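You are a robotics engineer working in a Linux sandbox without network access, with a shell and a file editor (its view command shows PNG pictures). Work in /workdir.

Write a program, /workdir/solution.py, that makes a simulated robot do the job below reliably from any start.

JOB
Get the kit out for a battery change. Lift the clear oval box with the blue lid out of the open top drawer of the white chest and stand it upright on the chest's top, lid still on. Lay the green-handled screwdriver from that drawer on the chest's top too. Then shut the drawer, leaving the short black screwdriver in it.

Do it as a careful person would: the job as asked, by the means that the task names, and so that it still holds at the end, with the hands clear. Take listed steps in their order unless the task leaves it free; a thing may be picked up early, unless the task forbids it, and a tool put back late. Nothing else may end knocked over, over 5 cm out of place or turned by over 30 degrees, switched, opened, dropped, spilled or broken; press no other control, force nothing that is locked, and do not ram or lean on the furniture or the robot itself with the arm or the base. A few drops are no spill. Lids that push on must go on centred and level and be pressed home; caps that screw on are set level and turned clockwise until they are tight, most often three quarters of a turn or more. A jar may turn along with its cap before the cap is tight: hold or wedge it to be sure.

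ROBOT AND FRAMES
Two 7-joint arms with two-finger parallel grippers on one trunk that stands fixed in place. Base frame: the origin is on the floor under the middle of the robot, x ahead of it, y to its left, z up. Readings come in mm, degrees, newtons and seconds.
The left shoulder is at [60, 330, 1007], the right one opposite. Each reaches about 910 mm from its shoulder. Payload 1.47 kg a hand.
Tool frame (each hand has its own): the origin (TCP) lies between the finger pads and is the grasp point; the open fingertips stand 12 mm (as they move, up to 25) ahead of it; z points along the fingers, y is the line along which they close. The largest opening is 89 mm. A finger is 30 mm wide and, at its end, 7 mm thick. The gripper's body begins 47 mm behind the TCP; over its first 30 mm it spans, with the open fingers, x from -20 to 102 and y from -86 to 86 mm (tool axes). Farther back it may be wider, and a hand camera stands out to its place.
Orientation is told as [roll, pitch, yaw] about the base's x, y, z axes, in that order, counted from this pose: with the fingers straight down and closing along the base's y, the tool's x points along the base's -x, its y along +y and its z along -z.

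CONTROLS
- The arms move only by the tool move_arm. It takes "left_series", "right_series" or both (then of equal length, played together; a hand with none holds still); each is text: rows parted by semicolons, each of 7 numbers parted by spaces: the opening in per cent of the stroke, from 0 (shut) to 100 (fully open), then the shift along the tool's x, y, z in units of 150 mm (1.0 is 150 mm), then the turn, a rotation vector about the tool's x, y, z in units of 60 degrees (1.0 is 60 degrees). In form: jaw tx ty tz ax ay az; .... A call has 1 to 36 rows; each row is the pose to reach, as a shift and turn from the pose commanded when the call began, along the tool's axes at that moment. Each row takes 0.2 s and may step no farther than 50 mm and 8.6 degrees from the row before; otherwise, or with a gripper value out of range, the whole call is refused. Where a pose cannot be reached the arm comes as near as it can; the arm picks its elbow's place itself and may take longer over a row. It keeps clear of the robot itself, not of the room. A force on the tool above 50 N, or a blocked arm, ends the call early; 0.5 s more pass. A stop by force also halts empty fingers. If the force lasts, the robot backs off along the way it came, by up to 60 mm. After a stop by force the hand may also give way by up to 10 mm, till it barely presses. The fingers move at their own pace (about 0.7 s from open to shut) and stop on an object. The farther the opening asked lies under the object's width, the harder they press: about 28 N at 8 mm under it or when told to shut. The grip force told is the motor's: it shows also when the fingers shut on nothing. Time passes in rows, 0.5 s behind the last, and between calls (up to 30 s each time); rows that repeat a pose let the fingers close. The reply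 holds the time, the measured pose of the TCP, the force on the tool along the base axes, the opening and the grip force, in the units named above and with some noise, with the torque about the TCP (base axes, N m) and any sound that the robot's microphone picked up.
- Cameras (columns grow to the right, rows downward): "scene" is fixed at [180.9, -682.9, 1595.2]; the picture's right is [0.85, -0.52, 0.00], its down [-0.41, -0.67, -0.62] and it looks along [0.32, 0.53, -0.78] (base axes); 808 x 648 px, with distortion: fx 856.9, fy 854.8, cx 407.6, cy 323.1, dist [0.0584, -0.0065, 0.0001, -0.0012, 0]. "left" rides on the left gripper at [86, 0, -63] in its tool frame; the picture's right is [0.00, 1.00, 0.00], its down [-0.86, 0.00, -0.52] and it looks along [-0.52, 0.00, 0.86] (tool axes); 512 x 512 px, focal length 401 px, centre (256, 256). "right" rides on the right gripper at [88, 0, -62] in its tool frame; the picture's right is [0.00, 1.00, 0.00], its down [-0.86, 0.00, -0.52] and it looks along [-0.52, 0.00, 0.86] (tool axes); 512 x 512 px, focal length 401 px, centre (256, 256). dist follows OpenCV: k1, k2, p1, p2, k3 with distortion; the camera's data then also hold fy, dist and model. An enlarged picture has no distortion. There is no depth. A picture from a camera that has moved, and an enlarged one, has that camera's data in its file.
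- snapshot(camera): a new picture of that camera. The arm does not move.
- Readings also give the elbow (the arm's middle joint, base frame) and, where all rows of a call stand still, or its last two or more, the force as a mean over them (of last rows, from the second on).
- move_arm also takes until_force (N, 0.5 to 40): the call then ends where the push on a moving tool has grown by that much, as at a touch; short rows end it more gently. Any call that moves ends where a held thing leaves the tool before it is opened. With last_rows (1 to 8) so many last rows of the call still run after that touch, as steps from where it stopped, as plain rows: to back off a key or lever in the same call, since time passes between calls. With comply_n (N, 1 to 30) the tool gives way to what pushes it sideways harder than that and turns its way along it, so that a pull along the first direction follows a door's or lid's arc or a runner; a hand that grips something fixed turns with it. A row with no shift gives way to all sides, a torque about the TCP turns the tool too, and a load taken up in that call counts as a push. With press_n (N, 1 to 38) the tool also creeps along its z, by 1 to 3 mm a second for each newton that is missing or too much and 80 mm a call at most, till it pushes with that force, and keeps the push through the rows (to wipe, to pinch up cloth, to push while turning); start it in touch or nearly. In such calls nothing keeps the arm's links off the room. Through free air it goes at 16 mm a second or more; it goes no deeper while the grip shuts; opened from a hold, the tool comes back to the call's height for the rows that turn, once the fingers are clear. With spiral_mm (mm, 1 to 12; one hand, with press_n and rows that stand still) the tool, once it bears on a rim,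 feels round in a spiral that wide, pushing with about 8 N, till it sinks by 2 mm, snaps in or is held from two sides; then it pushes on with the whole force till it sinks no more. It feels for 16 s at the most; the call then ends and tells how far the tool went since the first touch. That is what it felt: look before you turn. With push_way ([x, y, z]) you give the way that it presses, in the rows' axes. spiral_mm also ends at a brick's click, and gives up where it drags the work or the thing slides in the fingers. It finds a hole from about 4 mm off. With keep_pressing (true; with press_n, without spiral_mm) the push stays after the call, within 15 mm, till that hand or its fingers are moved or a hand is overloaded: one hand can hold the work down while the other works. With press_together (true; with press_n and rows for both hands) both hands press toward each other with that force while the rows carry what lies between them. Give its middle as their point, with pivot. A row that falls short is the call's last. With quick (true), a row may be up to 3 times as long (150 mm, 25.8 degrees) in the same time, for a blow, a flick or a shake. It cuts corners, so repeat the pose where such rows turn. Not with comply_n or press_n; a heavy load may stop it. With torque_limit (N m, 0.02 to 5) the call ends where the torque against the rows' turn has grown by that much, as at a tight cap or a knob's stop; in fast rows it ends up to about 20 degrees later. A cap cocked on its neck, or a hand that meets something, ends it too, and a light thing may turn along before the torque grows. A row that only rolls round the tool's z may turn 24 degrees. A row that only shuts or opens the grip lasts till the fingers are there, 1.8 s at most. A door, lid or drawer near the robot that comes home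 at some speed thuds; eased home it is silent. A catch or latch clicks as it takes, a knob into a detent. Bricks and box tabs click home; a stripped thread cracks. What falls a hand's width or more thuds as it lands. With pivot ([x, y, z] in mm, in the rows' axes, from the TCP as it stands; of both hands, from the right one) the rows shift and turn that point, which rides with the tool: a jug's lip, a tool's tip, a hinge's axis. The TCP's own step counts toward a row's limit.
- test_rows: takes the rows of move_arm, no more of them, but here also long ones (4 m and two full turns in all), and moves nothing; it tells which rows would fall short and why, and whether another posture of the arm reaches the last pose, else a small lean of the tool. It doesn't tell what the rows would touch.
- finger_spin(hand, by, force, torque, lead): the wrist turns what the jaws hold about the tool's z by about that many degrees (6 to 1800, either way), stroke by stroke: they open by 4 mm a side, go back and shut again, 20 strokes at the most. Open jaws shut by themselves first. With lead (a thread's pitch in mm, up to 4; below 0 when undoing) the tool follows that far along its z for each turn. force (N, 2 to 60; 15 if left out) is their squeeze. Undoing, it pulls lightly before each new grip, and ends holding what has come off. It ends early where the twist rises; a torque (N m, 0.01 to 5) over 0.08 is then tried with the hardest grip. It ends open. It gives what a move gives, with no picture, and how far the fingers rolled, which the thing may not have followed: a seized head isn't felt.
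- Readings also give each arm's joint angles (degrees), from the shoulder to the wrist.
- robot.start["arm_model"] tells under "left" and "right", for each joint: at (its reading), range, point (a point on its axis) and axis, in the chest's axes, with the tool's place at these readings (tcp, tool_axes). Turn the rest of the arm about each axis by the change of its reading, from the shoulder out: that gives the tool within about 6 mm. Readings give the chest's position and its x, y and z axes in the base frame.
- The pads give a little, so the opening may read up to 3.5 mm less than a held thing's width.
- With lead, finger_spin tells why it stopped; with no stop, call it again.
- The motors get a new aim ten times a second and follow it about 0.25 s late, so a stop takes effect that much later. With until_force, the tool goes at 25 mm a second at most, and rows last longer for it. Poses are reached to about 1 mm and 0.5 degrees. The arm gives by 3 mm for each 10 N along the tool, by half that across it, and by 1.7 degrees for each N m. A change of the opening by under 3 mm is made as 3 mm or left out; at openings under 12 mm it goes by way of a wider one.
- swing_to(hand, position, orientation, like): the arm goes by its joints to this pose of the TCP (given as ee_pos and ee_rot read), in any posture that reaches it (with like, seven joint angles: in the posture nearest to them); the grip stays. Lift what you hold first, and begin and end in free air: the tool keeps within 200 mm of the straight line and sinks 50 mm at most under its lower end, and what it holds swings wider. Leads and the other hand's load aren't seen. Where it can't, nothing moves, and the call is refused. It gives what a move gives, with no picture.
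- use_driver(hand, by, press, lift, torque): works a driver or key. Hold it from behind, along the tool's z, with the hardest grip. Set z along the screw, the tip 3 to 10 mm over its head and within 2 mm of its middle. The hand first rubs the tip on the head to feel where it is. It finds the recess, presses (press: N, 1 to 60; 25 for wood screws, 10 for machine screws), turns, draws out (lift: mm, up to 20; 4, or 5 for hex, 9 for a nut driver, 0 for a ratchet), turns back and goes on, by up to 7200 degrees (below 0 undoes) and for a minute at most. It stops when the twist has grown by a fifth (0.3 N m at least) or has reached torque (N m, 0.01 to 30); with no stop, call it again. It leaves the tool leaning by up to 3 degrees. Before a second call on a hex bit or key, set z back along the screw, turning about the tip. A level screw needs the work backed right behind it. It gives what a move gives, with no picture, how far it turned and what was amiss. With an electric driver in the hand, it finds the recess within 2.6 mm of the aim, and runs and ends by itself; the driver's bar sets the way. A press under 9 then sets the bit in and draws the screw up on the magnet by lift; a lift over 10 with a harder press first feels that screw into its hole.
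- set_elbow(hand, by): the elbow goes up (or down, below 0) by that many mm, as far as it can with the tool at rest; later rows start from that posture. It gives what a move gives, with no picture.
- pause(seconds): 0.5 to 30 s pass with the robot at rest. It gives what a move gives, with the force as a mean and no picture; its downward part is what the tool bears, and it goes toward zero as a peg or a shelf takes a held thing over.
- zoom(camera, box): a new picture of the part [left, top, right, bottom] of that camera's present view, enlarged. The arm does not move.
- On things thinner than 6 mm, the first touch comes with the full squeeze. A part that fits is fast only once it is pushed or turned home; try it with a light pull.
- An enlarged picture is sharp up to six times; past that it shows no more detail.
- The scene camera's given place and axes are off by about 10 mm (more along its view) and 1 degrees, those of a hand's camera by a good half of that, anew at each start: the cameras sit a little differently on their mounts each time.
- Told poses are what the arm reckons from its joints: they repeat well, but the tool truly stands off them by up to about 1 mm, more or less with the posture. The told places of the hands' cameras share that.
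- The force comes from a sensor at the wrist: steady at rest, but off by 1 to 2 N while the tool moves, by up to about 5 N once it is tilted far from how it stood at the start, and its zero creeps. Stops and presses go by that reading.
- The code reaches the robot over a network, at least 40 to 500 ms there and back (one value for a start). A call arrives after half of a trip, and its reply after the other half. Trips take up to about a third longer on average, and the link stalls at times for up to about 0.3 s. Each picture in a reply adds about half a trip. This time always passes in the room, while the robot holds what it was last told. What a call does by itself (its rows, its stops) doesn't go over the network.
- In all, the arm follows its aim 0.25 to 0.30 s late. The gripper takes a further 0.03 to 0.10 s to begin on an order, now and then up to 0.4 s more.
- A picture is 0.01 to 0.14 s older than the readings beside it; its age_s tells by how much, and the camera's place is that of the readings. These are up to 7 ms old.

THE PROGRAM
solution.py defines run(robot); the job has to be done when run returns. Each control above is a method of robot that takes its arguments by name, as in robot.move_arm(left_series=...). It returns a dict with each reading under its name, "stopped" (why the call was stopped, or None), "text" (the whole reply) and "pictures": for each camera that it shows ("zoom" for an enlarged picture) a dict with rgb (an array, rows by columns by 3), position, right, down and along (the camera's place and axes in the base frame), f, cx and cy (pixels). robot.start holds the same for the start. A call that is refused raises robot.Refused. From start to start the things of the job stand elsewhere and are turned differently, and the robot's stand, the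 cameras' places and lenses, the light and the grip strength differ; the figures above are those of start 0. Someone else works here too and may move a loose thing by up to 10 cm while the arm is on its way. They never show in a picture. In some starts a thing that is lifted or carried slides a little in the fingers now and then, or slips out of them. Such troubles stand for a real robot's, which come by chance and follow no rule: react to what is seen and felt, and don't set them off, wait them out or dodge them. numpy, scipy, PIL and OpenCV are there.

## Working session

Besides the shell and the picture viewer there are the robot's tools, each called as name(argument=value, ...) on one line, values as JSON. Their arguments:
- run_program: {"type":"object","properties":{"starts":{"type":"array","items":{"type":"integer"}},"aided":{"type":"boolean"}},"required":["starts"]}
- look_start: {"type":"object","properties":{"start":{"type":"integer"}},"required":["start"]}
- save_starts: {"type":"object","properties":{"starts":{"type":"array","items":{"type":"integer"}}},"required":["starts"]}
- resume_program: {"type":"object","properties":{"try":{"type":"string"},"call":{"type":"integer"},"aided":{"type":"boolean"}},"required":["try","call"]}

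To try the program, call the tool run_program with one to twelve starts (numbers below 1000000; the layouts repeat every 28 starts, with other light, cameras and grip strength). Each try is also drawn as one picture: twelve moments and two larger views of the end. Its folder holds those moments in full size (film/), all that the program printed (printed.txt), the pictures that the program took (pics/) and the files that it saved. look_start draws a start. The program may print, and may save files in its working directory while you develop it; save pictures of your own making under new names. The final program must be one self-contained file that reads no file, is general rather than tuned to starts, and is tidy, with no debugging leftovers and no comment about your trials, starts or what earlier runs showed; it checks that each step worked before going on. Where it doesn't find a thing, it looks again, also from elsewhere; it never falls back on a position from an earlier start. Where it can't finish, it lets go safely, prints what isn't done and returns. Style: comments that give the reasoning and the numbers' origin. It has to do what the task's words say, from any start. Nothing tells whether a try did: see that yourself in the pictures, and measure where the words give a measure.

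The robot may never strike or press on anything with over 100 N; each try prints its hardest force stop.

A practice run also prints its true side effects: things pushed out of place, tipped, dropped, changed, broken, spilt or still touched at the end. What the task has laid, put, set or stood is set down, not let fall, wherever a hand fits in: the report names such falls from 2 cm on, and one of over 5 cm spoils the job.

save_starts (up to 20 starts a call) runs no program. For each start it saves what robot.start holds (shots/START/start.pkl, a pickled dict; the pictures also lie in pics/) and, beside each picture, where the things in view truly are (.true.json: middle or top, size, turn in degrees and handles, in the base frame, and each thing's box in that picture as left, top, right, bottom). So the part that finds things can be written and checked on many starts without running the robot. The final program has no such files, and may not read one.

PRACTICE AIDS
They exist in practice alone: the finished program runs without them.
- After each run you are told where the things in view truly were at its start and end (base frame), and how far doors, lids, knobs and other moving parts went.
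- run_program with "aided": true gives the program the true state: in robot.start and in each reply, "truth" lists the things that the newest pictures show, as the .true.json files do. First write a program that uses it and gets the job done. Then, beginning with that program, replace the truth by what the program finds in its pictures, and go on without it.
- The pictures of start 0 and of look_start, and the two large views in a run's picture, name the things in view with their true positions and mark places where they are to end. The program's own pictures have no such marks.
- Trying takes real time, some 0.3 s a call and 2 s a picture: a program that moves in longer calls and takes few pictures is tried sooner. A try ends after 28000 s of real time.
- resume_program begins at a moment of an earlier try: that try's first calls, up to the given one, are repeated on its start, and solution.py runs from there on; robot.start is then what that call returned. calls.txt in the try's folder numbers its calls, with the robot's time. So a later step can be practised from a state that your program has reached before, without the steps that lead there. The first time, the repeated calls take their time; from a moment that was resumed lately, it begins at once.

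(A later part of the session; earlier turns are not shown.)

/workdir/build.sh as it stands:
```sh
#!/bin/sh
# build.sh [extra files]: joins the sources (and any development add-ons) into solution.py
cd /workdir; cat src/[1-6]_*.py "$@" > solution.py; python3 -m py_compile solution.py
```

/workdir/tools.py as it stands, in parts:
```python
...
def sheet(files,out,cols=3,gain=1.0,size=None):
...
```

```bash
cd /workdir && cat src/6_job.py dev/wrap.py dev/tplan.py tools.py
```

```text
# ----------------------------------------------------------------- the job

class Job:
    def __init__(self, robot):
        readings = dict(robot.start)
        self.arms = [Arm(robot, name, readings) for name in ("left", "right")]
        self.planner = Planner(self.arms)
        self.active = None      # the arm that is out of its park, if any

    def swing(self, arm, pose, joints):
        """Bring a hand to a pose in free air; only one arm is out at a time."""
        if self.active is not arm or not self.planner.swing_clear(arm, arm.joints, joints):
            self.park()
        self.active = arm
        arm.swing(pose, joints)

    def park(self):
        arm = self.active
        if arm:
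            arm.swing(park_pose(arm), arm.posture(park_pose(arm)))
            self.active = None

    def withdraw(self):
        """Take the empty hand up into free air, out from under the top if need be."""
        arm = self.active
        if not arm or arm.pose.p[2] > TRAVEL_Z - 10:
            return
        pose = arm.pose
        back = pose.shifted(-NEAR * pose.R[:, 2])
        inward = (self.planner.chest.drawer_middle() - pose.p) * [1, 1, 0]
        ways = [[back, back.shifted(share * inward), back.shifted(share * inward).at_height(TRAVEL_Z)]
                for share in (0, 0.25, 0.5, 0.75)]
        way = max(ways, key=lambda way: min(
            self.planner.hand_clearance(polyline(way, 15), arm.opening), 5))
        arm.go(back, step=6)
        arm.go(*way[1:], step=12)

    def views(self, targets, arms=None):
        """Pictures of the targets, each from a new side."""
        for arm in arms or sorted(self.arms, key=lambda arm: arm is not self.active):
            sides = [self.planner.viewpoints(arm, target) for target in targets]
            for viewpoint in itertools.chain(*itertools.zip_longest(*sides)):
                if viewpoint:
                    self.swing(arm, *viewpoint)
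                    if arm.opening != JAW_STROKE:
                        arm.set_jaws(JAW_STROKE)
                    yield arm.look()

    def survey(self):
        """Find the chest, and the errors of the cameras' mounts."""
        planner = self.planner
        for arm in self.arms:
            if not planner.chest:
                # Nothing is known of the room yet, so the hand is drawn in before it swings.
                arm.move(line(arm.pose, Pose((340, arm.side * 190, 900), arm.pose.R), 25))
            self.active = arm
            self.park()
        views = [arm.look() for arm in self.arms]
        planner.chest, _, agreement = fit_chest(views, search_chest(views))
        for heading in (-30, 30, 70):
            if agreement > 0.75:
                break
            for arm in self.arms:
                pose = Pose(park_pose(arm).p + [40, -70 * arm.side, 40],
                            turn(UP * heading * arm.side) @ park_pose(arm).R)
                joints = arm.posture(pose)
                if joints is not None:
                    self.active = arm
                    arm.swing(pose, joints)
                    views.append(arm.look())
                    self.park()
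            planner.chest, _, agreement = fit_chest(views, search_chest(views))
        if agreement > 0.75:
            # Views from opposite sides part a camera's error from the chest's place.
            for arm in self.arms[::-1]:
                views += itertools.islice(self.views([planner.chest.drawer_middle()], [arm]), 2)
            planner.chest, errors, agreement = fit_chest(views, planner.chest)
            for arm in self.arms:
                arm.mount_error = errors[arm.name]
        if agreement <= 0.75:
            raise Setback("the chest wasn't found")

    def locate(self, kind):
        """Look for the thing, from ever new sides till it is seen."""
        planner = self.planner
        targets = [planner.chest.drawer_middle(), planner.chest.frame.world([60, 0, TOP_Z + 40])]
        last = planner.things.get(kind)
        if last and last.p[2] > TRAY_Z[1]:
            targets.reverse()
        here = [self.active.look()] if self.active else []
        for view in itertools.chain(here, self.views(targets)):
            pose = kind.see(view, planner.chest)
            if pose:
                planner.things[kind] = pose
                return pose
        planner.things.pop(kind, None)
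        return None

    def on_top(self, kind, pose):
        return abs(pose.p[2] - kind.rest - TOP_Z) < 8 and self.planner.edge_margin(kind, pose) > 12

    def confirm(self, arm, kind, pose):
        """A closer look on the way: gives the thing's pose, if it is still about where it was."""
        seen = kind.see(arm.look(), self.planner.chest)
        if not seen:
            raise Setback(f"{kind.name} isn't seen where it was")
        self.planner.things[kind] = seen
        shift = (seen.p - pose.p) * [1, 1, 0]
        spin = wrap(heading_of(seen.R[:, 0]) - heading_of(pose.R[:, 0]), 180)
        if length(shift) > 12 or abs(spin) > 8:
            raise Setback(f"{kind.name} has moved")
        return Pose(pose.p + shift, turn(UP * spin) @ pose.R)

    def take(self, plan, kind, pose):
        arm = plan.arm
        self.swing(arm, plan.way_in[0], plan.joints)
        arm.opening = kind.opening
        arm.go(plan.way_in[1].at_height(max(plan.way_in[1].p[2], TOP_Z + 45)), step=15)
        arm.creep(*plan.way_in[1:])
        taking = self.confirm(arm, kind, pose) @ plan.grip.taking
        down = taking.R[:, 2]
        arm.creep(taking.shifted(-NEAR * down), taking.shifted(-20 * down))
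        # The rim is only 6 mm high and the handle's middle 9, so the depth is found by touch.
        arm.touch(26 * down, 4)
        short = (taking.p - arm.pose.p) @ down
        if abs(short) > 3.5:
            raise Setback(f"the fingers stopped {short:.0f} mm short of their depth at {kind.name}")
        arm.set_jaws(0)
        if not kind.held[0] < arm.width < kind.held[1]:
            raise Setback(f"the jaws shut to {arm.width:.0f} mm at {kind.name}")

    def carry(self, plan, kind):
        arm = plan.arm
        lifted, shifted, raised, over, low = plan.way_out
        arm.go(lifted, shifted, step=7)
        arm.go(raised, over, step=15, degrees=5)
        if arm.width < 2:
            raise Setback(f"{kind.name} has slipped out")

    def set_down(self, plan, kind):
        arm = plan.arm
        if not arm.touch(-UP * (kind.headroom + 8), 4, step=1.5):
            raise Setback(f"{kind.name} didn't meet the top")
        self.planner.things[kind] = arm.pose @ plan.grip.setting.inverse()
        arm.set_jaws(kind.opening)

    def let_go(self, kind):
        """After a setback: set down what may still be held, open the jaws and withdraw."""
        arm = self.active
        if arm and arm.opening == 0:
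            if arm.width > 2:
                arm.touch(UP * (TRAY_Z[0] - arm.pose.p[2]), 4, step=2.5)
            arm.set_jaws(kind.opening)
        self.withdraw()

    def bring_out(self, kind):
        """Bring the thing onto the top; gives whether it has been seen resting there."""
        grips = list(kind.grips())
        for tries_left in range(8, -1, -1):
            pose = self.locate(kind)
            if not pose:
                print(f"{kind.name} wasn't found")
                return False
            if self.on_top(kind, pose):
                return True
            plan = self.planner.plan_transfer(kind, pose, grips) if tries_left else None
            if not plan:
                return False
            try:
                self.take(plan, kind, pose)
                self.carry(plan, kind)
                self.set_down(plan, kind)
            except Setback as setback:
                print(setback)
            self.let_go(kind)

    def shut_drawer(self):
        planner = self.planner
        plan = planner.plan_push()
        if not plan:
            return False
        arm, joints, over, before, home = plan
        inward = -planner.chest.frame.R[:, 0]
        self.swing(arm, over, joints)
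        arm.opening = 0
        arm.go(before.at_height(TOP_Z + 30), step=15)
        arm.creep(before)
        arm.touch(inward * 25, 3)
        for d in (250, 200, 100, 50, 25, 12):
            arm.move(line(arm.pose, home.shifted(-inward * d), 5), until_force=35)
        for d in (8, 6, 4, 2, 1, 0, -1, -2, -4):
            arm.move(line(arm.pose, home.shifted(-inward * d), 0.6), until_force=20)
            print((home.p - arm.pose.p) @ inward, arm.force @ inward)
        arm.go(home.shifted(-60 * inward), step=10)
        planner.chest = planner.chest.with_drawer(0)
        self.withdraw()
        return True


def run(robot):
    job = Job(robot)
    job.survey()
    job.bring_out(Box) and job.bring_out(Driver) and job.shut_drawer()
    job.park()


# ---- development wrapper (not part of the final file)
import pickle as _pickle, time as _time, traceback as _tb
np.set_printoptions(precision=1, suppress=True, linewidth=200)
_LOG = []
_VIEWS = []
def _log(*a): _LOG.append(' '.join(str(x) for x in a))
class _Spy:
    def __init__(s, r): s._r = r; s.start = r.start; s.Refused = r.Refused; s.n = 0
    def __getattr__(s, name):
        f = getattr(s._r, name)
        def g(**k):
            rep = f(**k); s.n += 1
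            who = '/'.join(x.name for x in _tb.extract_stack()[-6:-1] if x.name not in ('call', 'move', 'run', '_run'))
            h = k.get('hand') or k.get('camera') or ('left' if 'left_series' in k else 'right')
            if name == 'snapshot':
                _VIEWS.append((h, s.n, rep['pictures'][h], rep.get('truth')))
                _log(s.n, who, h, [(t['name'][:5], t['centre'], t['yaw'], t['tilt']) for t in rep.get('truth', []) if t['name'][:5] in ('blue ', 'cross')])
            elif 't' in rep:
                extra = {a: b for a, b in rep.items() if a not in s.start and 'allow' not in a}
                _log(s.n, 't', rep['t'], who, h, rep[h + '_ee_pos'], rep[h + '_ee_rot'], 'F', rep[h + '_wrist_force'], 'w', rep[h + '_gripper_width'], rep[h + '_gripper_force'],
                     np.round(rep[h + '_joint angles']).astype(int), (rep['stopped'] or '')[:110], extra or '')
                if extra or (rep['stopped'] and 'as was asked' not in rep['stopped']): print(s.n, rep['t'], who, (rep['stopped'] or '')[:120], extra or '')
            return rep
        return g
def _trace(cls, name, fmt):
    f = getattr(cls, name)
    def g(*a, **k):
        t = _time.time(); r = f(*a, **k); _log('  >>', name, fmt(r, *a), '(%.1fs)' % (_time.time() - t)); return r
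    setattr(cls, name, g)
def _p(p): return p and f'{p.p} {heading_of(p.R[:, 0]):.1f}'
_trace(Job, 'survey', lambda r, j: (j.planner.chest.numbers, [a.mount_error for a in j.arms]))
_trace(Job, 'locate', lambda r, j, k: (k.name, _p(r)))
_trace(Job, 'confirm', lambda r, *a: _p(r))
_trace(Planner, 'plan_transfer', lambda r, pl, *a: r and (r.arm.name, round(float(r.cost)), r.grip.cost, r.grip.taking.p, r.grip.taking.R[:, 2], _p(pl.chest.frame.inverse() @ r.way_out[-1] @ r.grip.setting.inverse())))
_run = run
def run(robot):
    try: _run(_Spy(robot))
    finally:
        open('log.txt', 'w').write('\n'.join(_LOG) + '\n')
        _pickle.dump([(h, n, {k: v for k, v in p.items() if k != 'rgb'}, t) for h, n, p, t in _VIEWS], open('views.pkl', 'wb'))
import sys,time; sys.path.insert(0,'.')
from tools import *
exec(''.join(open(f).read() for f in sorted(glob.glob('src/[1-6]_*.py'))))
np.set_printoptions(precision=1,suppress=True,linewidth=200)
def setup(s):
    class R: start=load(s)
    T=truth(s); j=Job(R); C=T['drawer chest top']['top']; j.planner.chest=Chest(C[0],C[1],135,300)
    tb=T['blue box lid']; td=T['cross-head screwdriver']
    return j,Pose([*tb['centre'][:2],425],turn(UP*tb['yaw'])),Pose(td['centre'],turn(UP*td['yaw']))@Pose(-46*X,np.eye(3))
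if __name__=='__main__':
  for s in map(int,sys.argv[1:]):
    j,b,d=setup(s); pl=j.planner; print(s,'views',[[len(list(pl.viewpoints(a,t))) for a in j.arms] for t in (pl.chest.drawer_middle(),pl.chest.frame.world([60,0,643]))])
    for k,p in((Box,b),(Driver,d)):
        t=time.time(); pl.things[k]=p; r=pl.plan_transfer(k,p,list(k.grips()))
        if not r: print('   NONE',k.name); continue
        e=r.way_out[-1].shifted(-12*UP)@r.grip.setting.inverse(); pl.things[k]=e; l=pl.chest.frame.inverse()@e
        print('  ',k.name,r.arm.name,round(r.cost),r.grip.cost,r.grip.taking.p,r.grip.taking.R[:,2],'j7',round(r.joints[6]),'place',l.p,round(heading_of(l.R[:,0])),'margin',round(pl.edge_margin(k,e)),'%.1fs'%(time.time()-t))
    r=pl.plan_push(); print('   push',r and (r[0].name,r[1],pl.chest.frame.local(r[4].p)))
import pickle, json, glob, numpy as np, cv2
from PIL import Image
def load(s): return pickle.load(open(f'shots/{s}/start.pkl','rb'))
def truth(s):
    T={}
    for f in glob.glob(f'shots/{s}/pics/*.true.json'):
        for t in json.load(open(f))['things']: T[t['name']]=t
    return T
def sheet(files,out,cols=3,gain=1.0,size=None):
    ims=[np.array(Image.open(f).convert('RGB')) if isinstance(f,str) else f for f in files]
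    if size: ims=[cv2.resize(i,(int(i.shape[1]*size/i.shape[0]),size),interpolation=cv2.INTER_AREA) for i in ims]
    h=max(i.shape[0] for i in ims); w=max(i.shape[1] for i in ims)
    rows=(len(ims)+cols-1)//cols
    o=np.zeros((rows*h,cols*w,3),np.uint8)
    for k,i in enumerate(ims):
        o[k//cols*h:k//cols*h+i.shape[0],k%cols*w:k%cols*w+i.shape[1]]=np.clip(i.astype(float)*gain,0,255)
    Image.fromarray(o).save(out)
def lp(f):
    f=f.replace('.png','')
    d=json.load(open(f+'.json'))
    d={k:(np.array(v,float) if isinstance(v,list) else v) for k,v in d.items()}
    d['rgb']=np.array(Image.open(f+'.png').convert('RGB')); return d
```

```bash
cd /workdir && ./build.sh dev/wrap.py && time python3 dev/tplan.py 0 1 4 7
```

```text
0 views [[7, 7], [5, 7]]
   the oval box left 34 0 [  0.  -47.8 120.6] [ 0.  0. -1.] j7 0 place [ 30.  28. 603.] 45 margin 74 0.3s
   the green screwdriver left 89 0.0 [10.   0.  15.7] [ 0.  0. -1.] j7 138 place [116.9 -67.6 612. ] -105 margin 44 5.2s
   push ('left', array([ 49.5, -22.4, -22.2, 172.4, 105.7,   0.8,  56.2]), array([211.,   0., 556.]))
1 views [[7, 7], [1, 7]]
   the oval box right 35 0 [  0.  -47.8 120.6] [ 0.  0. -1.] j7 -18 place [ 60. -56. 603.] 90 margin 74 0.1s
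   the green screwdriver right 38 0.0 [10.   0.  15.7] [ 0.  0. -1.] j7 -101 place [-46. 140. 612.] 0 margin 91 0.7s
   push ('left', array([ 38.8, -12.4,  -9. , 169.6,  44. ,   4.7, 121.3]), array([208.3,   0. , 560.3]))
4 views [[7, 7], [1, 7]]
   the oval box right 36 0 [  0.  -47.8 120.6] [ 0.  0. -1.] j7 -105 place [  0. -84. 603.] -165 margin 94 0.1s
   the green screwdriver right 126 50.0 [10.  -3.4 19.1] [ 0.   0.2 -1. ] j7 -97 place [-46. 140. 612.] 0 margin 91 2.3s
   push ('left', array([ 38.9, -12.4,  -9.1, 169.5,  44.1,   4.6, 121.2]), array([208.3,   0. , 560.3]))
7 views [[7, 7], [5, 7]]
   the oval box left 34 0 [  0.  -47.8 120.6] [ 0.  0. -1.] j7 68 place [ 60. -56. 603.] 90 margin 74 0.1s
   the green screwdriver right 95 52.5 [28.7  1.9 21.9] [-0.4 -0.1 -0.9] j7 -137 place [ 46. 140. 612.] 180 margin 91 3.7s
   push ('left', array([ 49.4, -22.4, -22.1, 172.5, 105.6,   0.8,  56.3]), array([211.,   0., 556.]))
real	0m14.407s
user	0m14.414s
sys	0m0.080s
```

View /workdir/start0/pics/000_scene.png

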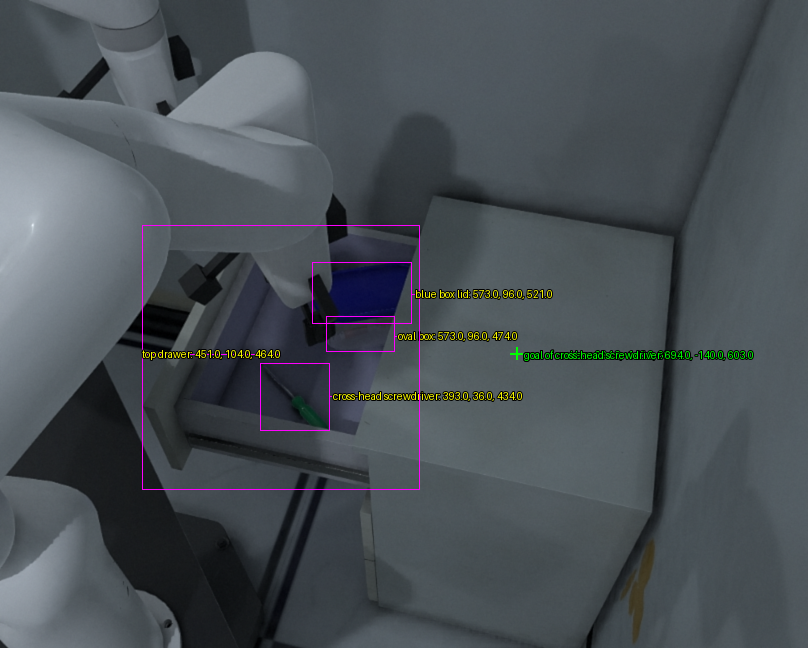

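run_program(starts=[1,0], aided=true)

```text
start 1: the program ran to its end; ended at 212 s after 73 calls; force stops 0; side effects: none; picture: runs/006_start1/film.png
truly, at the start (base frame, mm): oval box middle [547.0, 109.0, 474.0], turned -117.0 degrees; drawer chest top top [729.0, -176.0, 603.0], turned -135.0 degrees; cross-head screwdriver middle [435.0, -2.0, 434.0], turned 137.0 degrees; top drawer middle [486.0, 68.0, 464.0], slid to 300.0 (shut 0.0, open 300.0); drawer lock middle [536.0, 287.0, 561.0], turned to -0.0 degrees (shut 0.0, open 90.0); blue box lid middle [547.0, 109.0, 521.0], turned -117.0 degrees; zinc-carbon battery middle [542.0, 72.0, 435.0], turned -109.0 degrees
truly, at the end (base frame, mm): oval box middle [732.0, -92.0, 652.0], turned -134.0 degrees; drawer chest top top [729.0, -176.0, 603.0], turned -135.0 degrees; cross-head screwdriver middle [626.0, -270.0, 612.0], turned 135.0 degrees; top drawer middle [698.0, -144.0, 464.0], slid to 0.0 (shut 0.0, open 300.0)
truly, parts that move: top drawer slides from 0 (shut) to 300 (open) mm: 300 at the start, 0 to 300 on the way, 0 at the end; drawer lock turns from 0 (shut) to 90 (open) degrees: -0 at the start, -0 to -0 on the way, -0 at the end; middle drawer slides from 0 (shut) to 300 (open) mm: 0 at the start, 0 to 0 on the way, 0 at the end; bottom drawer slides from 0 (shut) to 300 (open) mm: 0 at the start, 0 to 0 on the way, 0 at the end
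the tool changed by as much as was asked; the commanded pose now lies on th {'stopped in row 21 (right hand)': "the force on the tool changed by as much as was asked; the commanded pose now lies on the row's line, as far along as the tool got"}
24 72.1 bring_out/take/set_jaws  {'left_mean force': [0.02, 0.06, -0.3], 'right_mean force': [0.07, 0.07, 1.81]}
27 87.6 bring_out/set_down/touch stopped in row 23 (right hand): the force on the tool changed by as much as was asked; the commanded pose now lies on th {'stopped in row 23 (right hand)': "the force on the tool changed by as much as was asked; the commanded pose now lies on the row's line, as far along as the tool got"}
28 89.2 bring_out/set_down/set_jaws  {'left_mean force': [-0.18, -0.07, -0.06], 'right_mean force': [0.16, -0.41, 0.26]}
34 98.8 locate/views/set_jaws  {'left_mean force': [0.0, -0.2, -0.3], 'right_mean force': [0.28, -0.19, 0.15]}
41 123.1 bring_out/take/touch stopped in row 24 (right hand): the force on the tool changed by as much as was asked; the commanded pose now lies on th {'stopped in row 24 (right hand)': "the force on the tool changed by as much as was asked; the commanded pose now lies on the row's line, as far along as the tool got"}
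42 124.7 bring_out/take/set_jaws  {'left_mean force': [0.38, 0.34, -0.8], 'right_mean force': [0.27, -0.22, 0.67]}
45 142.2 bring_out/set_down/touch stopped in row 33 (right hand): the force on the tool changed by as much as was asked; the commanded pose now lies on th {'stopped in row 33 (right hand)': "the force on the tool changed by as much as was asked; the commanded pose now lies on the row's line, as far along as the tool got"}
46 143.8 bring_out/set_down/set_jaws  {'left_mean force': [0.47, 0.34, -0.7], 'right_mean force': [-0.16, -0.2, 0.08]}
54 169.8 shut_drawer/touch stopped in row 21 (left hand): the force on the tool changed by as much as was asked; the commanded pose now lies on the {'stopped in row 21 (left hand)': "the force on the tool changed by as much as was asked; the commanded pose now lies on the row's line, as far along as the tool got"}
60 187.6 shut_drawer  {'heard': 'thud'}
7.676593570984127 0.2824969328688902
5.132396483805239 0.14176587384211287
4.283525932111423 -0.0006898765435569919
1.5235755897233254 0.2824969328688902
1.1722653495640347 0.07019306037749944
0.39324291997598754 0.07019306037749944
-1.3051880599551553 0.21264881076316927
-1.7972293591412078 -0.35303493151816817
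-3.2850811579398194 -2.476418594703855

start 0: the program ran to its end; ended at 298 s after 99 calls; force stops 0; side effects: none; picture: runs/006_start0/film.png
truly, at the start (base frame, mm): oval box middle [573.0, 96.0, 474.0], turned 160.0 degrees; drawer chest top top [694.0, -140.0, 603.0], turned -135.0 degrees; cross-head screwdriver middle [393.0, 36.0, 434.0], turned 100.0 degrees; top drawer middle [451.0, 104.0, 464.0], slid to 300.0 (shut 0.0, open 300.0); drawer lock middle [501.0, 323.0, 561.0], turned to -0.0 degrees (shut 0.0, open 90.0); blue box lid middle [573.0, 96.0, 521.0], turned 160.0 degrees
truly, at the end (base frame, mm): oval box middle [653.0, -140.0, 652.0], turned -180.0 degrees; cross-head screwdriver middle [393.0, 36.0, 434.0], turned 100.0 degrees; top drawer middle [451.0, 104.0, 464.0], slid to 300.0 (shut 0.0, open 300.0); drawer lock middle [501.0, 323.0, 561.0], turned to -0.0 degrees (shut 0.0, open 90.0); blue box lid middle [653.0, -140.0, 699.0], turned -180.0 degrees; zinc-carbon battery middle [613.0, -111.0, 613.0], turned -172.0 degrees
truly, parts that move: top drawer slides from 0 (shut) to 300 (open) mm: 300 at the start, 300 to 300 on the way, 300 at the end; drawer lock turns from 0 (shut) to 90 (open) degrees: -0 at the start, -0 to -0 on the way, -0 at the end; middle drawer slides from 0 (shut) to 300 (open) mm: 0 at the start, 0 to 0 on the way, 0 at the end; locking bar slides from 0 (shut) to 4 (open) mm: -0 at the start, -0 to -0 on the way, -0 at the end
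22 58.2 bring_out/take/touch stopped in row 22 (left hand): the force on the tool changed by as much as was asked; the commanded pose now lies on the {'stopped in row 22 (left hand)': "the force on the tool changed by as much as was asked; the commanded pose now lies on the row's line, as far along as the tool got"}
23 59.6 bring_out/take/set_jaws  {'left_mean force': [-0.55, 0.51, 2.7], 'right_mean force': [-0.02, -0.05, 0.0]}
26 75.5 bring_out/set_down/touch stopped in row 23 (left hand): the force on the tool changed by as much as was asked; the commanded pose now lies on the {'stopped in row 23 (left hand)': "the force on the tool changed by as much as was asked; the commanded pose now lies on the row's line, as far along as the tool got"}
27 76.9 bring_out/set_down/set_jaws  {'left_mean force': [-0.03, 0.36, -0.24], 'right_mean force': [-0.01, -0.28, -0.09]}
33 85.2 locate/views/set_jaws  {'left_mean force': [0.34, 0.51, -0.4], 'right_mean force': [-0.19, -0.33, -0.14]}
the green screwdriver isn't seen where it was
the green screwdriver isn't seen where it was
the green screwdriver isn't seen where it was
the green screwdriver isn't seen where it was
the green screwdriver isn't seen where it was
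the green screwdriver isn't seen where it was
the green screwdriver isn't seen where it was
the green screwdriver isn't seen where it was
```

```bash
cd /workdir && cut -c1-260 runs/006_start1/log.txt | sed "s/{'stopped in.*//; s/{'left_mean.*//"; ls runs/006_start0/pics | head -50
```

```text
1 t 3.1 g/survey left [340.1, 190.5, 899.6] [0.0, -0.1, 0.0] F [0.0, 0.1, 0.1] w 88.8 0.1 [  -7  -31   33  153   20   55 -170]  
2 t 10.1 g/survey/park/swing left [319.8, 269.7, 900.3] [0.1, 0.1, -55.2] F [-0.1, -0.3, -0.3] w 88.8 0.1 [ 13 -38   1 161   0  57 138]  
3 t 11.0 g/survey right [339.7, -189.8, 899.5] [0.0, -0.1, 0.0] F [0.1, 0.0, 0.0] w 88.8 0.0 [  60  -31  -33  153  -20   55 -137]  
4 t 17.4 g/survey/park/swing right [319.7, -269.8, 900.2] [0.0, -0.1, 55.1] F [-0.1, -0.1, -0.1] w 88.8 0.1 [ 12 -38   0 161   0  57 138]  
5 g/survey/look left [('cross', [435.0, -2.0, 434.0], 137.0, 0)]
6 g/survey/look right [('cross', [435.0, -2.0, 434.0], 137.0, 0)]
7 t 22.7 survey/views/swing/swing right [528.2, 22.6, 810.7] [-0.1, 17.2, 130.9] F [0.2, -0.1, -0.1] w 88.8 0.0 [ 47  33  -6  99 -18  50 104]  
8 g/survey/views/look right [('cross', [435.0, -2.0, 434.0], 137.0, 0), ('blue ', [547.0, 109.0, 521.0], -117.0, 0)]
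9 t 28.9 survey/views/swing/swing right [477.6, 81.9, 810.7] [-0.1, 16.8, -49.3] F [-0.2, -0.2, -0.1] w 88.8 0.0 [  35   34    5   98   18   50 -103]  
10 g/survey/views/look right [('cross', [435.0, -2.0, 434.0], 137.0, 0), ('blue ', [547.0, 109.0, 521.0], -117.0, 0)]
11 t 35.1 views/swing/park/swing right [319.8, -269.8, 899.6] [0.2, 0.2, 55.0] F [0.1, 0.1, 0.1] w 88.8 0.1 [ 13 -37   0 161   0  57 138]  
12 t 37.3 survey/views/swing/swing left [522.9, 86.1, 809.3] [-0.1, 17.2, -122.1] F [-0.7, 0.7, -0.4] w 88.8 0.0 [ 40  23  -7 115 -21  44 107]  
13 g/survey/views/look left [('cross', [435.0, -2.0, 434.0], 137.0, 0), ('blue ', [547.0, 109.0, 521.0], -117.0, 0)]
14 t 42.8 survey/views/swing/swing left [482.3, 20.5, 809.9] [0.2, 17.1, 58.3] F [0.2, -0.1, -0.2] w 88.8 0.1 [  24   23    7  115   20   44 -106]  
15 g/survey/views/look left [('cross', [435.0, -2.0, 434.0], 137.0, 0), ('blue ', [547.0, 109.0, 521.0], -117.0, 0)]
  >> survey (array([ 727. , -173. ,  135.1,  298.5]), [array([ 0.9,  5.7, -4.5,  0.3, -0.1, -0.4]), array([-1.1, -3.2, -4.1, -0.2, -0. , -0.1])]) (37.1s)
16 bring_out/g/locate/look left [('cross', [435.0, -2.0, 434.0], 137.0, 0), ('blue ', [547.0, 109.0, 521.0], -117.0, 0)]
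  >> locate ('the oval box', '[545.1 110.1 423. ] 63.6') (1.3s)
  >> plan_transfer ('right', 35, 0, array([  0. ,  47.8, 120.6]), array([ 0.,  0., -1.]), '[ 60. -56. 615.] -90.0') (0.4s)
17 t 50.9 take/swing/park/swing left [319.7, 270.0, 899.9] [0.1, -0.1, -55.2] F [-0.1, -0.1, -0.3] w 88.8 0.1 [ 13 -38   0 161   0  56 138]  
18 t 54.0 bring_out/take/swing/swing right [477.5, 87.6, 799.6] [-0.1, 0.1, 63.7] F [0.1, -0.3, 0.0] w 88.8 0.1 [ 45  34   0  98   0  48 161]  
19 t 57.8 bring_out/take/go right [476.9, 90.2, 648.9] [-0.1, -0.1, 63.6] F [0.0, -0.2, -0.1] w 32.0 0.0 [ 46  53  -1  94   1  32 161]  
20 t 63.6 take/creep/go right [501.8, 131.3, 571.0] [-0.1, -0.1, 63.6] F [0.0, -0.1, 0.0] w 32.0 0.2 [ 47  72  -2  71   2  37 161]  
21 bring_out/take/g/confirm/look right [('cross', [435.0, -2.0, 434.0], 137.0, 0), ('blue ', [547.0, 109.0, 521.0], -117.0, 0)]
  >> confirm [546.5 106.9 423. ] 63.4 (0.8s)
22 t 65.4 take/creep/go right [503.8, 127.9, 563.2] [0.4, -0.1, 63.1] F [0.1, -0.2, -0.3] w 32.0 0.0 [ 47  74  -1  70   3  36 161]  
23 t 70.3 bring_out/take/touch right [504.3, 128.5, 546.1] [0.4, -0.2, 63.1] F [0.0, -0.1, 0.4] w 32.0 0.1 [ 47  77  -1  67   3  36 161] stopped in row 21 (right hand): the force on the tool changed by as much as was asked; the commanded pose now  
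24 t 72.1 bring_out/take/set_jaws right [504.4, 128.8, 547.2] [0.5, -0.3, 63.1] F [0.2, 0.2, 2.4] w 7.5 26.8 [ 47  76  -1  67   3  36 161]  
25 t 75.3 bring_out/carry/go right [476.2, 87.9, 570.9] [-0.2, 0.4, 63.4] F [0.1, -0.3, -1.5] w 7.5 27.3 [ 47  65  -2  88   4  28 160]  
26 t 82.3 bring_out/carry/go right [689.7, -54.4, 752.7] [-4.0, -0.1, 45.7] F [-0.1, -0.2, -1.2] w 7.5 27.2 [ 31  58 -10  66   6  56 156]  
27 t 87.6 bring_out/set_down/touch right [690.0, -54.4, 724.7] [-4.0, -0.1, 45.7] F [0.0, -0.5, 0.5] w 7.5 27.2 [ 31  61 -10  65   6  53 156] stopped in row 23 (right hand): the force on the tool changed by as much as was asked; the commanded pose now  {'stopp
28 t 89.2 bring_out/set_down/set_jaws right [690.0, -54.5, 724.6] [-4.0, -0.1, 45.7] F [0.3, -0.3, 0.1] w 31.5 0.1 [ 31  61 -10  65   6  53 156]  
29 t 91.0 let_go/withdraw/go right [688.4, -54.1, 752.0] [-4.0, -0.1, 45.7] F [0.1, -0.4, 0.0] w 31.5 0.1 [ 31  58 -10  66   6  55 156]  
30 t 92.8 let_go/withdraw/go right [688.6, -52.5, 801.0] [-4.0, -0.1, 45.7] F [0.4, -0.4, 0.3] w 31.5 0.0 [ 32  54 -11  65   6  60 156]  
31 bring_out/g/locate/look right [('cross', [435.0, -2.0, 434.0], 137.0, 0), ('blue ', [732.0, -92.0, 699.0], -134.0, 0)]
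  >> locate ('the oval box', '[731.  -92.8 601.9] 45.2') (0.8s)
32 bring_out/g/locate/look right [('cross', [435.0, -2.0, 434.0], 137.0, 0), ('blue ', [732.0, -92.0, 699.0], -134.0, 0)]
33 t 96.7 locate/views/swing/swing right [527.5, 21.2, 811.0] [0.0, 17.1, 130.8] F [0.3, -0.2, 0.1] w 31.5 0.2 [ 47  33  -6  99 -19  50 104]  
34 t 98.8 locate/views/set_jaws right [527.8, 21.0, 810.8] [0.0, 17.1, 130.7] F [0.3, -0.1, 0.2] w 88.8 0.0 [ 47  33  -6  99 -18  50 104]  
35 bring_out/g/locate/views/look right [('cross', [435.0, -2.0, 434.0], 137.0, 0), ('blue ', [732.0, -92.0, 699.0], -134.0, 0)]
  >> locate ('the green screwdriver', '[465.5 -32.5 434. ] 139.1') (4.8s)
  >> plan_transfer ('right', 39, 0.0, array([10. ,  0. , 15.7]), array([ 0.,  0., -1.]), '[-46. 140. 624.] -0.0') (0.2s)
36 t 104.5 bring_out/take/swing/swing right [473.0, -30.3, 800.0] [0.0, 0.0, -41.0] F [0.2, -0.2, 0.3] w 88.8 0.1 [  33   22    3  119   -2   40 -102]  
37 t 107.5 bring_out/take/go right [473.9, -30.3, 647.4] [-0.1, 0.0, -41.1] F [0.3, -0.4, 0.2] w 29.5 0.1 [  34   43    2  116   -3   21 -101]  
38 t 115.5 take/creep/go right [458.1, -25.6, 477.7] [0.0, 0.0, -40.6] F [0.2, -0.2, 0.1] w 29.5 0.0 [  37   72    0   99   -3    9 -100]  
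39 bring_out/take/g/confirm/look right [('cross', [435.0, -2.0, 434.0], 137.0, 0), ('blue ', [732.0, -92.0, 699.0], -134.0, 0)]
  >> confirm [469.  -37.3 434. ] 136.7 (0.8s)
40 t 117.5 take/creep/go right [462.3, -30.3, 470.4] [0.0, 0.0, -43.2] F [0.2, -0.4, 0.1] w 29.5 0.0 [ 36  73   0  98  -2   9 -98]  
41 t 123.1 bring_out/take/touch right [462.4, -30.2, 450.1] [0.0, 0.0, -43.2] F [0.3, -0.3, 0.2] w 29.5 0.1 [ 36  77   0  95  -2   9 -98] stopped in row 24 (right hand): the force on the tool changed by as much as was asked; the commanded pose now  {'stopped i
42 t 124.7 bring_out/take/set_jaws right [462.5, -30.1, 450.4] [0.0, 0.0, -43.2] F [0.3, -0.1, 0.7] w 18.0 27.1 [ 36  77   0  95  -2   9 -98]  
43 t 126.9 bring_out/carry/go right [472.4, -30.7, 477.2] [0.2, -0.1, -41.0] F [0.0, -0.4, -0.6] w 18.0 27.2 [  35   72    1   97   -4   10 -100]  
44 t 134.9 bring_out/carry/go right [654.3, -297.1, 672.6] [0.0, 0.0, -44.6] F [0.3, -0.2, -0.1] w 18.0 26.6 [   1   50    2   95   -3   35 -130]  
45 t 142.2 bring_out/set_down/touch right [654.9, -297.8, 628.4] [0.0, 0.0, -44.7] F [-0.3, -0.2, 0.2] w 18.0 26.9 [   2   56    1   92   -2   32 -131] stopped in row 33 (right hand): the force on the tool changed by as much as was asked; the commanded pose no
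46 t 143.8 bring_out/set_down/set_jaws right [654.9, -297.8, 628.5] [-0.1, 0.0, -44.7] F [-0.2, -0.2, 0.0] w 29.5 0.1 [   2   56    1   92   -2   32 -131]  
47 t 145.6 let_go/withdraw/go right [654.4, -297.7, 656.3] [-0.1, 0.0, -44.7] F [0.1, -0.2, -0.1] w 29.5 0.1 [   2   52    2   94   -2   34 -131]  
48 t 149.0 let_go/withdraw/go right [655.1, -297.7, 799.8] [0.0, 0.0, -44.7] F [0.0, -0.2, 0.0] w 29.5 0.1 [   0   35    3   96   -3   49 -131]  
49 bring_out/g/locate/look right [('cross', [626.0, -270.0, 612.0], 135.0, 0), ('blue ', [732.0, -92.0, 699.0], -134.0, 0)]
  >> locate ('the green screwdriver', '[ 658.4 -303.8  612. ] 135.6') (0.6s)
50 t 155.8 shut_drawer/swing/park/swing right [319.8, -269.5, 900.5] [0.2, 0.1, 54.9] F [0.1, -0.5, 0.0] w 29.5 0.0 [ 12 -38   1 161   1  57 138]  
51 t 157.8 shut_drawer/swing/swing left [357.3, 195.0, 800.3] [-0.1, -20.0, -44.8] F [0.4, 0.2, 0.3] w 88.8 0.1 [ 39 -13  -9 170  43   5 122]  
52 t 161.0 shut_drawer/go left [357.3, 195.4, 632.1] [0.2, -20.0, -44.9] F [0.2, 0.0, -0.2] w 0.0 18.3 [ 61  37 -28 146 139  27  37]  
53 t 164.8 shut_drawer/creep/go left [357.0, 195.4, 561.2] [0.2, -20.0, -44.9] F [0.1, 0.1, -0.4] w 0.0 19.0 [ 60  53 -25 139 147  35  35]  
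54 t 169.8 shut_drawer/touch left [368.8, 183.1, 561.0] [-0.1, -20.0, -44.9] F [-0.3, 0.4, -0.2] w 0.0 18.0 [ 59  53 -24 136 145  33  37] stopped in row 21 (left hand): the force on the tool changed by as much as was asked; the commanded pose now l {'stopped i
55 t 172.6 shut_drawer left [400.6, 152.0, 560.8] [-0.1, -19.8, -44.9] F [-3.0, 1.3, 0.8] w 0.0 20.8 [ 58  54 -22 129 140  27  42]  
56 t 175.5 shut_drawer left [438.6, 114.6, 560.0] [0.1, -20.0, -45.0] F [-2.6, 1.4, 1.2] w 0.0 20.9 [ 55  56 -18 119 134  20  49]  
57 t 180.4 shut_drawer left [508.5, 44.9, 559.8] [0.1, -19.9, -44.9] F [-2.8, 2.1, 0.1] w 0.0 19.1 [ 48  62  -9 101 109   9  72]  
58 t 183.4 shut_drawer left [543.0, 10.0, 560.1] [0.1, -19.8, -44.9] F [-2.2, 2.2, -1.8] w 0.0 18.4 [ 48  66 -10  94  88   8  94]  
59 t 185.4 shut_drawer left [562.2, -8.7, 560.8] [-0.3, -20.0, -44.8] F [-1.9, 2.1, -1.7] w 0.0 18.6 [ 50  68 -13  90  81  11 104]  
60 t 187.6 shut_drawer left [572.1, -17.8, 560.9] [0.3, -20.5, -44.5] F [0.1, -0.2, 0.0] w 0.0 18.4 [ 51  70 -14  87  78  12 108]  {'heard': 'thud'}
61 t 190.3 shut_drawer left [573.9, -20.6, 560.8] [-0.3, -20.1, -44.8] F [0.1, -0.3, -0.3] w 0.0 19.0 [ 51  70 -15  87  77  13 110]  
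62 t 191.7 shut_drawer left [575.3, -22.8, 560.9] [0.2, -20.0, -45.0] F [0.2, 0.0, 0.2] w 0.0 18.2 [ 52  71 -16  86  76  13 111]  
63 t 193.1 shut_drawer left [576.0, -23.3, 559.9] [0.2, -20.0, -44.9] F [-0.2, -0.2, -0.1] w 0.0 18.7 [ 52  71 -16  86  76  14 111]  
64 t 194.7 shut_drawer left [578.6, -24.6, 560.3] [-0.3, -20.1, -44.7] F [0.1, -0.3, -0.3] w 0.0 18.0 [ 52  71 -16  85  76  14 111]  
65 t 195.8 shut_drawer left [578.2, -25.5, 560.5] [0.1, -19.5, -44.9] F [-0.1, -0.2, -0.4] w 0.0 18.9 [ 53  71 -17  85  74  15 114]  
66 t 197.2 shut_drawer left [579.1, -25.7, 560.4] [0.2, -20.0, -44.9] F [-0.1, -0.2, -0.2] w 0.0 18.7 [ 52  71 -16  85  75  14 112]  
67 t 198.6 shut_drawer left [580.7, -26.5, 560.3] [-0.4, -20.1, -44.7] F [0.3, 0.0, 0.0] w 0.0 18.2 [ 52  72 -16  85  75  15 112]  
68 t 199.8 shut_drawer left [580.2, -27.7, 560.5] [0.2, -20.0, -45.0] F [-0.1, 0.4, 0.0] w 0.0 18.6 [ 52  72 -16  85  75  14 113]  
69 t 201.4 shut_drawer left [582.1, -27.9, 559.9] [0.1, -19.9, -44.9] F [-2.2, 1.3, 0.3] w 0.0 18.6 [ 52  72 -17  84  74  15 114]  
70 t 203.6 shut_drawer/go left [537.0, 15.5, 560.2] [-0.3, -20.2, -44.8] F [0.0, -0.3, -0.3] w 0.0 18.6 [46 64 -6 96 92  6 88]  
71 t 205.4 shut_drawer/withdraw/go left [530.6, 22.9, 586.7] [-0.3, -20.1, -44.8] F [0.0, -0.3, -0.3] w 0.0 18.4 [ 46  59  -7 101  91   6  88]  
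72 t 210.0 shut_drawer/withdraw/go left [529.7, 23.4, 799.9] [-0.3, -20.3, -44.9] F [-0.5, -0.4, 0.2] w 0.0 18.1 [ 66  27 -32 122  51  21 128]  
73 t 212.2 park/swing left [319.9, 270.6, 900.6] [-0.1, -0.2, -55.0] F [-0.2, -0.3, 0.0] w 0.0 18.8 [ 13 -38   0 161   0  57 138]  
000_left.json
000_left.png
000_right.json
000_right.png
000_scene.json
000_scene.png
007_left.json
007_left.png
008_right.json
008_right.png
010_right.json
010_right.png
013_right.json
013_right.png
017_left.json
017_left.png
020_left.json
020_left.png
021_left.json
021_left.png
027_left.json
027_left.png
041_left.json
041_left.png
042_left.json
042_left.png
046_left.json
046_left.png
053_left.json
053_left.png
057_left.json
057_left.png
064_left.json
064_left.png
068_left.json
068_left.png
075_left.json
075_left.png
079_left.json
079_left.png
085_left.json
085_left.png
089_left.json
089_left.png
095_left.json
095_left.png
098_left.json
098_left.png
105_left.json
105_left.png
```

View /workdir/runs/006_start1/film.png

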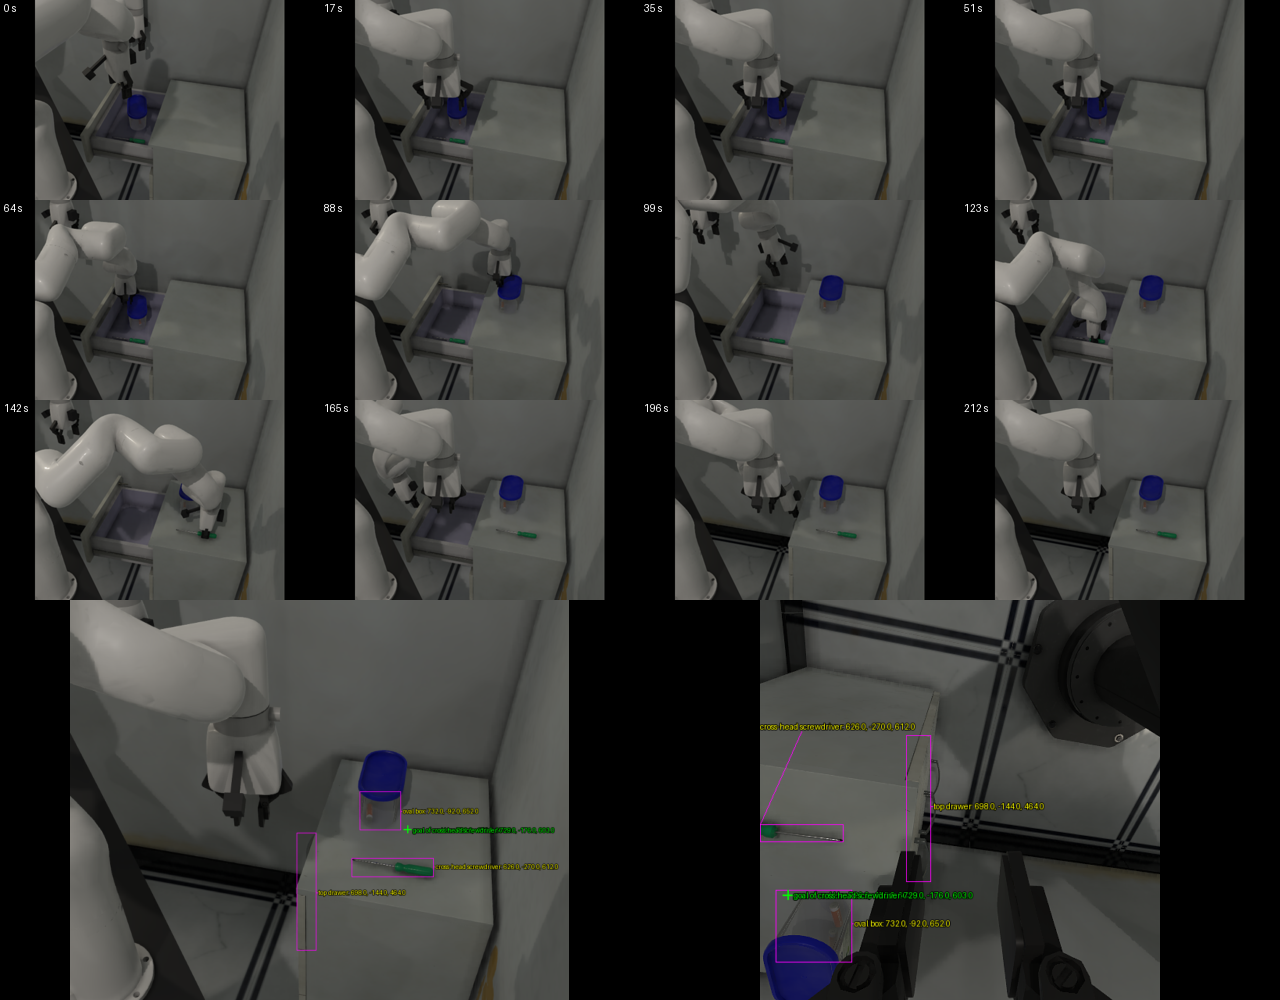

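```bash
cd /workdir && cut -c1-230 runs/006_start0/log.txt | sed "s/{'stopped in.*//; s/{'left_mean.*//" | sed -n 36,60p; python3 -c "
from tools import *
sheet(['runs/006_start0/pics/%s_left.png'%n for n in ('027','041','042','046','053','057')],'pics/a.png',3,1.8)"
```

```text
31 bring_out/g/locate/look left [('cross', [393.0, 36.0, 434.0], 100.0, 0), ('blue ', [653.0, -140.0, 699.0], -180.0, 0)]
32 t 83.6 locate/views/swing/swing left [491.8, 119.7, 811.5] [0.1, 17.3, -121.1] F [0.3, 0.5, -0.8] w 32.3 0.1 [ 40  16  -8 125 -23  41 109]  
33 t 85.2 locate/views/set_jaws left [491.9, 119.5, 811.0] [0.0, 17.3, -121.1] F [0.2, 0.4, -0.4] w 88.9 0.0 [ 40  16  -8 125 -23  41 109]  
34 bring_out/g/locate/views/look left [('cross', [393.0, 36.0, 434.0], 100.0, 0), ('blue ', [653.0, -140.0, 699.0], -180.0, 0)]
  >> locate ('the green screwdriver', '[401.5 -10.9 434. ] 99.6') (4.3s)
  >> plan_transfer ('left', 89, 0.0, array([10. ,  0. , 15.7]), array([ 0.,  0., -1.]), '[116.9 -67.6 624. ] -105.0') (4.9s)
35 t 91.6 bring_out/take/swing/swing left [448.1, 21.7, 799.9] [0.1, 0.2, -80.4] F [0.0, 0.7, -0.4] w 88.9 0.2 [ 39  19  -1 122   0  39 138]  
36 t 94.4 bring_out/take/go left [449.0, 21.6, 647.8] [-0.3, -0.2, -80.4] F [-0.2, 0.4, -0.1] w 29.9 0.1 [ 39  42  -1 119   2  20 136]  
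37 t 102.3 take/creep/go left [435.5, 16.8, 485.5] [0.4, 0.0, -80.4] F [-0.1, 0.3, -0.2] w 29.9 0.0 [ 41  69   0 104   2   7 138]  
38 t 104.5 take/creep/go left [399.6, -1.1, 477.5] [-0.3, -0.1, -80.4] F [0.3, 0.3, -0.4] w 29.9 0.0 [ 45  70   0 105   3   5 141]  
39 bring_out/take/g/confirm/look left [('cross', [393.0, 36.0, 434.0], 100.0, 0), ('blue ', [653.0, -140.0, 699.0], -180.0, 0)]
40 t 106.3 let_go/withdraw/go left [399.6, -1.2, 505.3] [-0.4, -0.1, -80.4] F [-0.1, 0.0, 0.0] w 29.9 0.1 [ 45  65   0 110   4   6 140]  
41 t 112.1 let_go/withdraw/go left [399.1, -1.8, 800.6] [-0.3, -0.2, -80.4] F [-0.2, -0.1, -0.4] w 29.9 0.0 [ 46  16  -2 127   2  37 143]  
42 bring_out/g/locate/look left [('cross', [393.0, 36.0, 434.0], 100.0, 0), ('blue ', [653.0, -140.0, 699.0], -180.0, 0)]
  >> locate ('the green screwdriver', '[400.5 -11.5 434. ] 99.7') (0.7s)
  >> plan_transfer ('left', 89, 0.0, array([10. ,  0. , 15.7]), array([ 0.,  0., -1.]), '[116.9 -67.6 624. ] -105.0') (4.6s)
43 t 117.8 bring_out/take/swing/swing left [449.1, 21.9, 800.5] [-0.2, 0.0, -80.3] F [0.0, 0.6, -1.0] w 29.9 0.0 [ 39  19   0 122   1  39 138]  
44 t 120.6 bring_out/take/go left [448.8, 22.4, 647.1] [-0.2, -0.1, -80.3] F [-0.1, 0.3, -0.5] w 29.9 0.1 [ 39  42  -1 119   2  19 137]  
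45 t 128.5 take/creep/go left [432.4, 14.3, 484.8] [0.4, 0.1, -80.3] F [0.0, 0.3, -0.4] w 29.9 0.0 [ 41  69  -1 104   2   7 139]  
46 t 130.7 take/creep/go left [399.0, -1.0, 477.3] [-0.3, 0.1, -80.3] F [-0.1, 0.2, -0.4] w 29.9 0.0 [ 45  70   0 106   4   5 141]  
47 bring_out/take/g/confirm/look left [('cross', [393.0, 36.0, 434.0], 100.0, 0), ('blue ', [653.0, -140.0, 699.0], -180.0, 0)]
48 t 132.4 let_go/withdraw/go left [398.8, -0.9, 505.4] [-0.2, 0.0, -80.3] F [0.2, 0.4, -0.2] w 29.9 0.1 [ 45  65   0 110   4   6 140]  
49 t 138.3 let_go/withdraw/go left [398.6, -1.9, 800.5] [-0.2, 0.0, -80.3] F [0.2, 0.3, -0.5] w 29.9 0.0 [ 47  16  -3 127   2  37 143]  
50 bring_out/g/locate/look left [('cross', [393.0, 36.0, 434.0], 100.0, 0), ('blue ', [653.0, -140.0, 699.0], -180.0, 0)]
  >> locate ('the green screwdriver', '[401.1 -11.3 434. ] 100.2') (0.6s)
```

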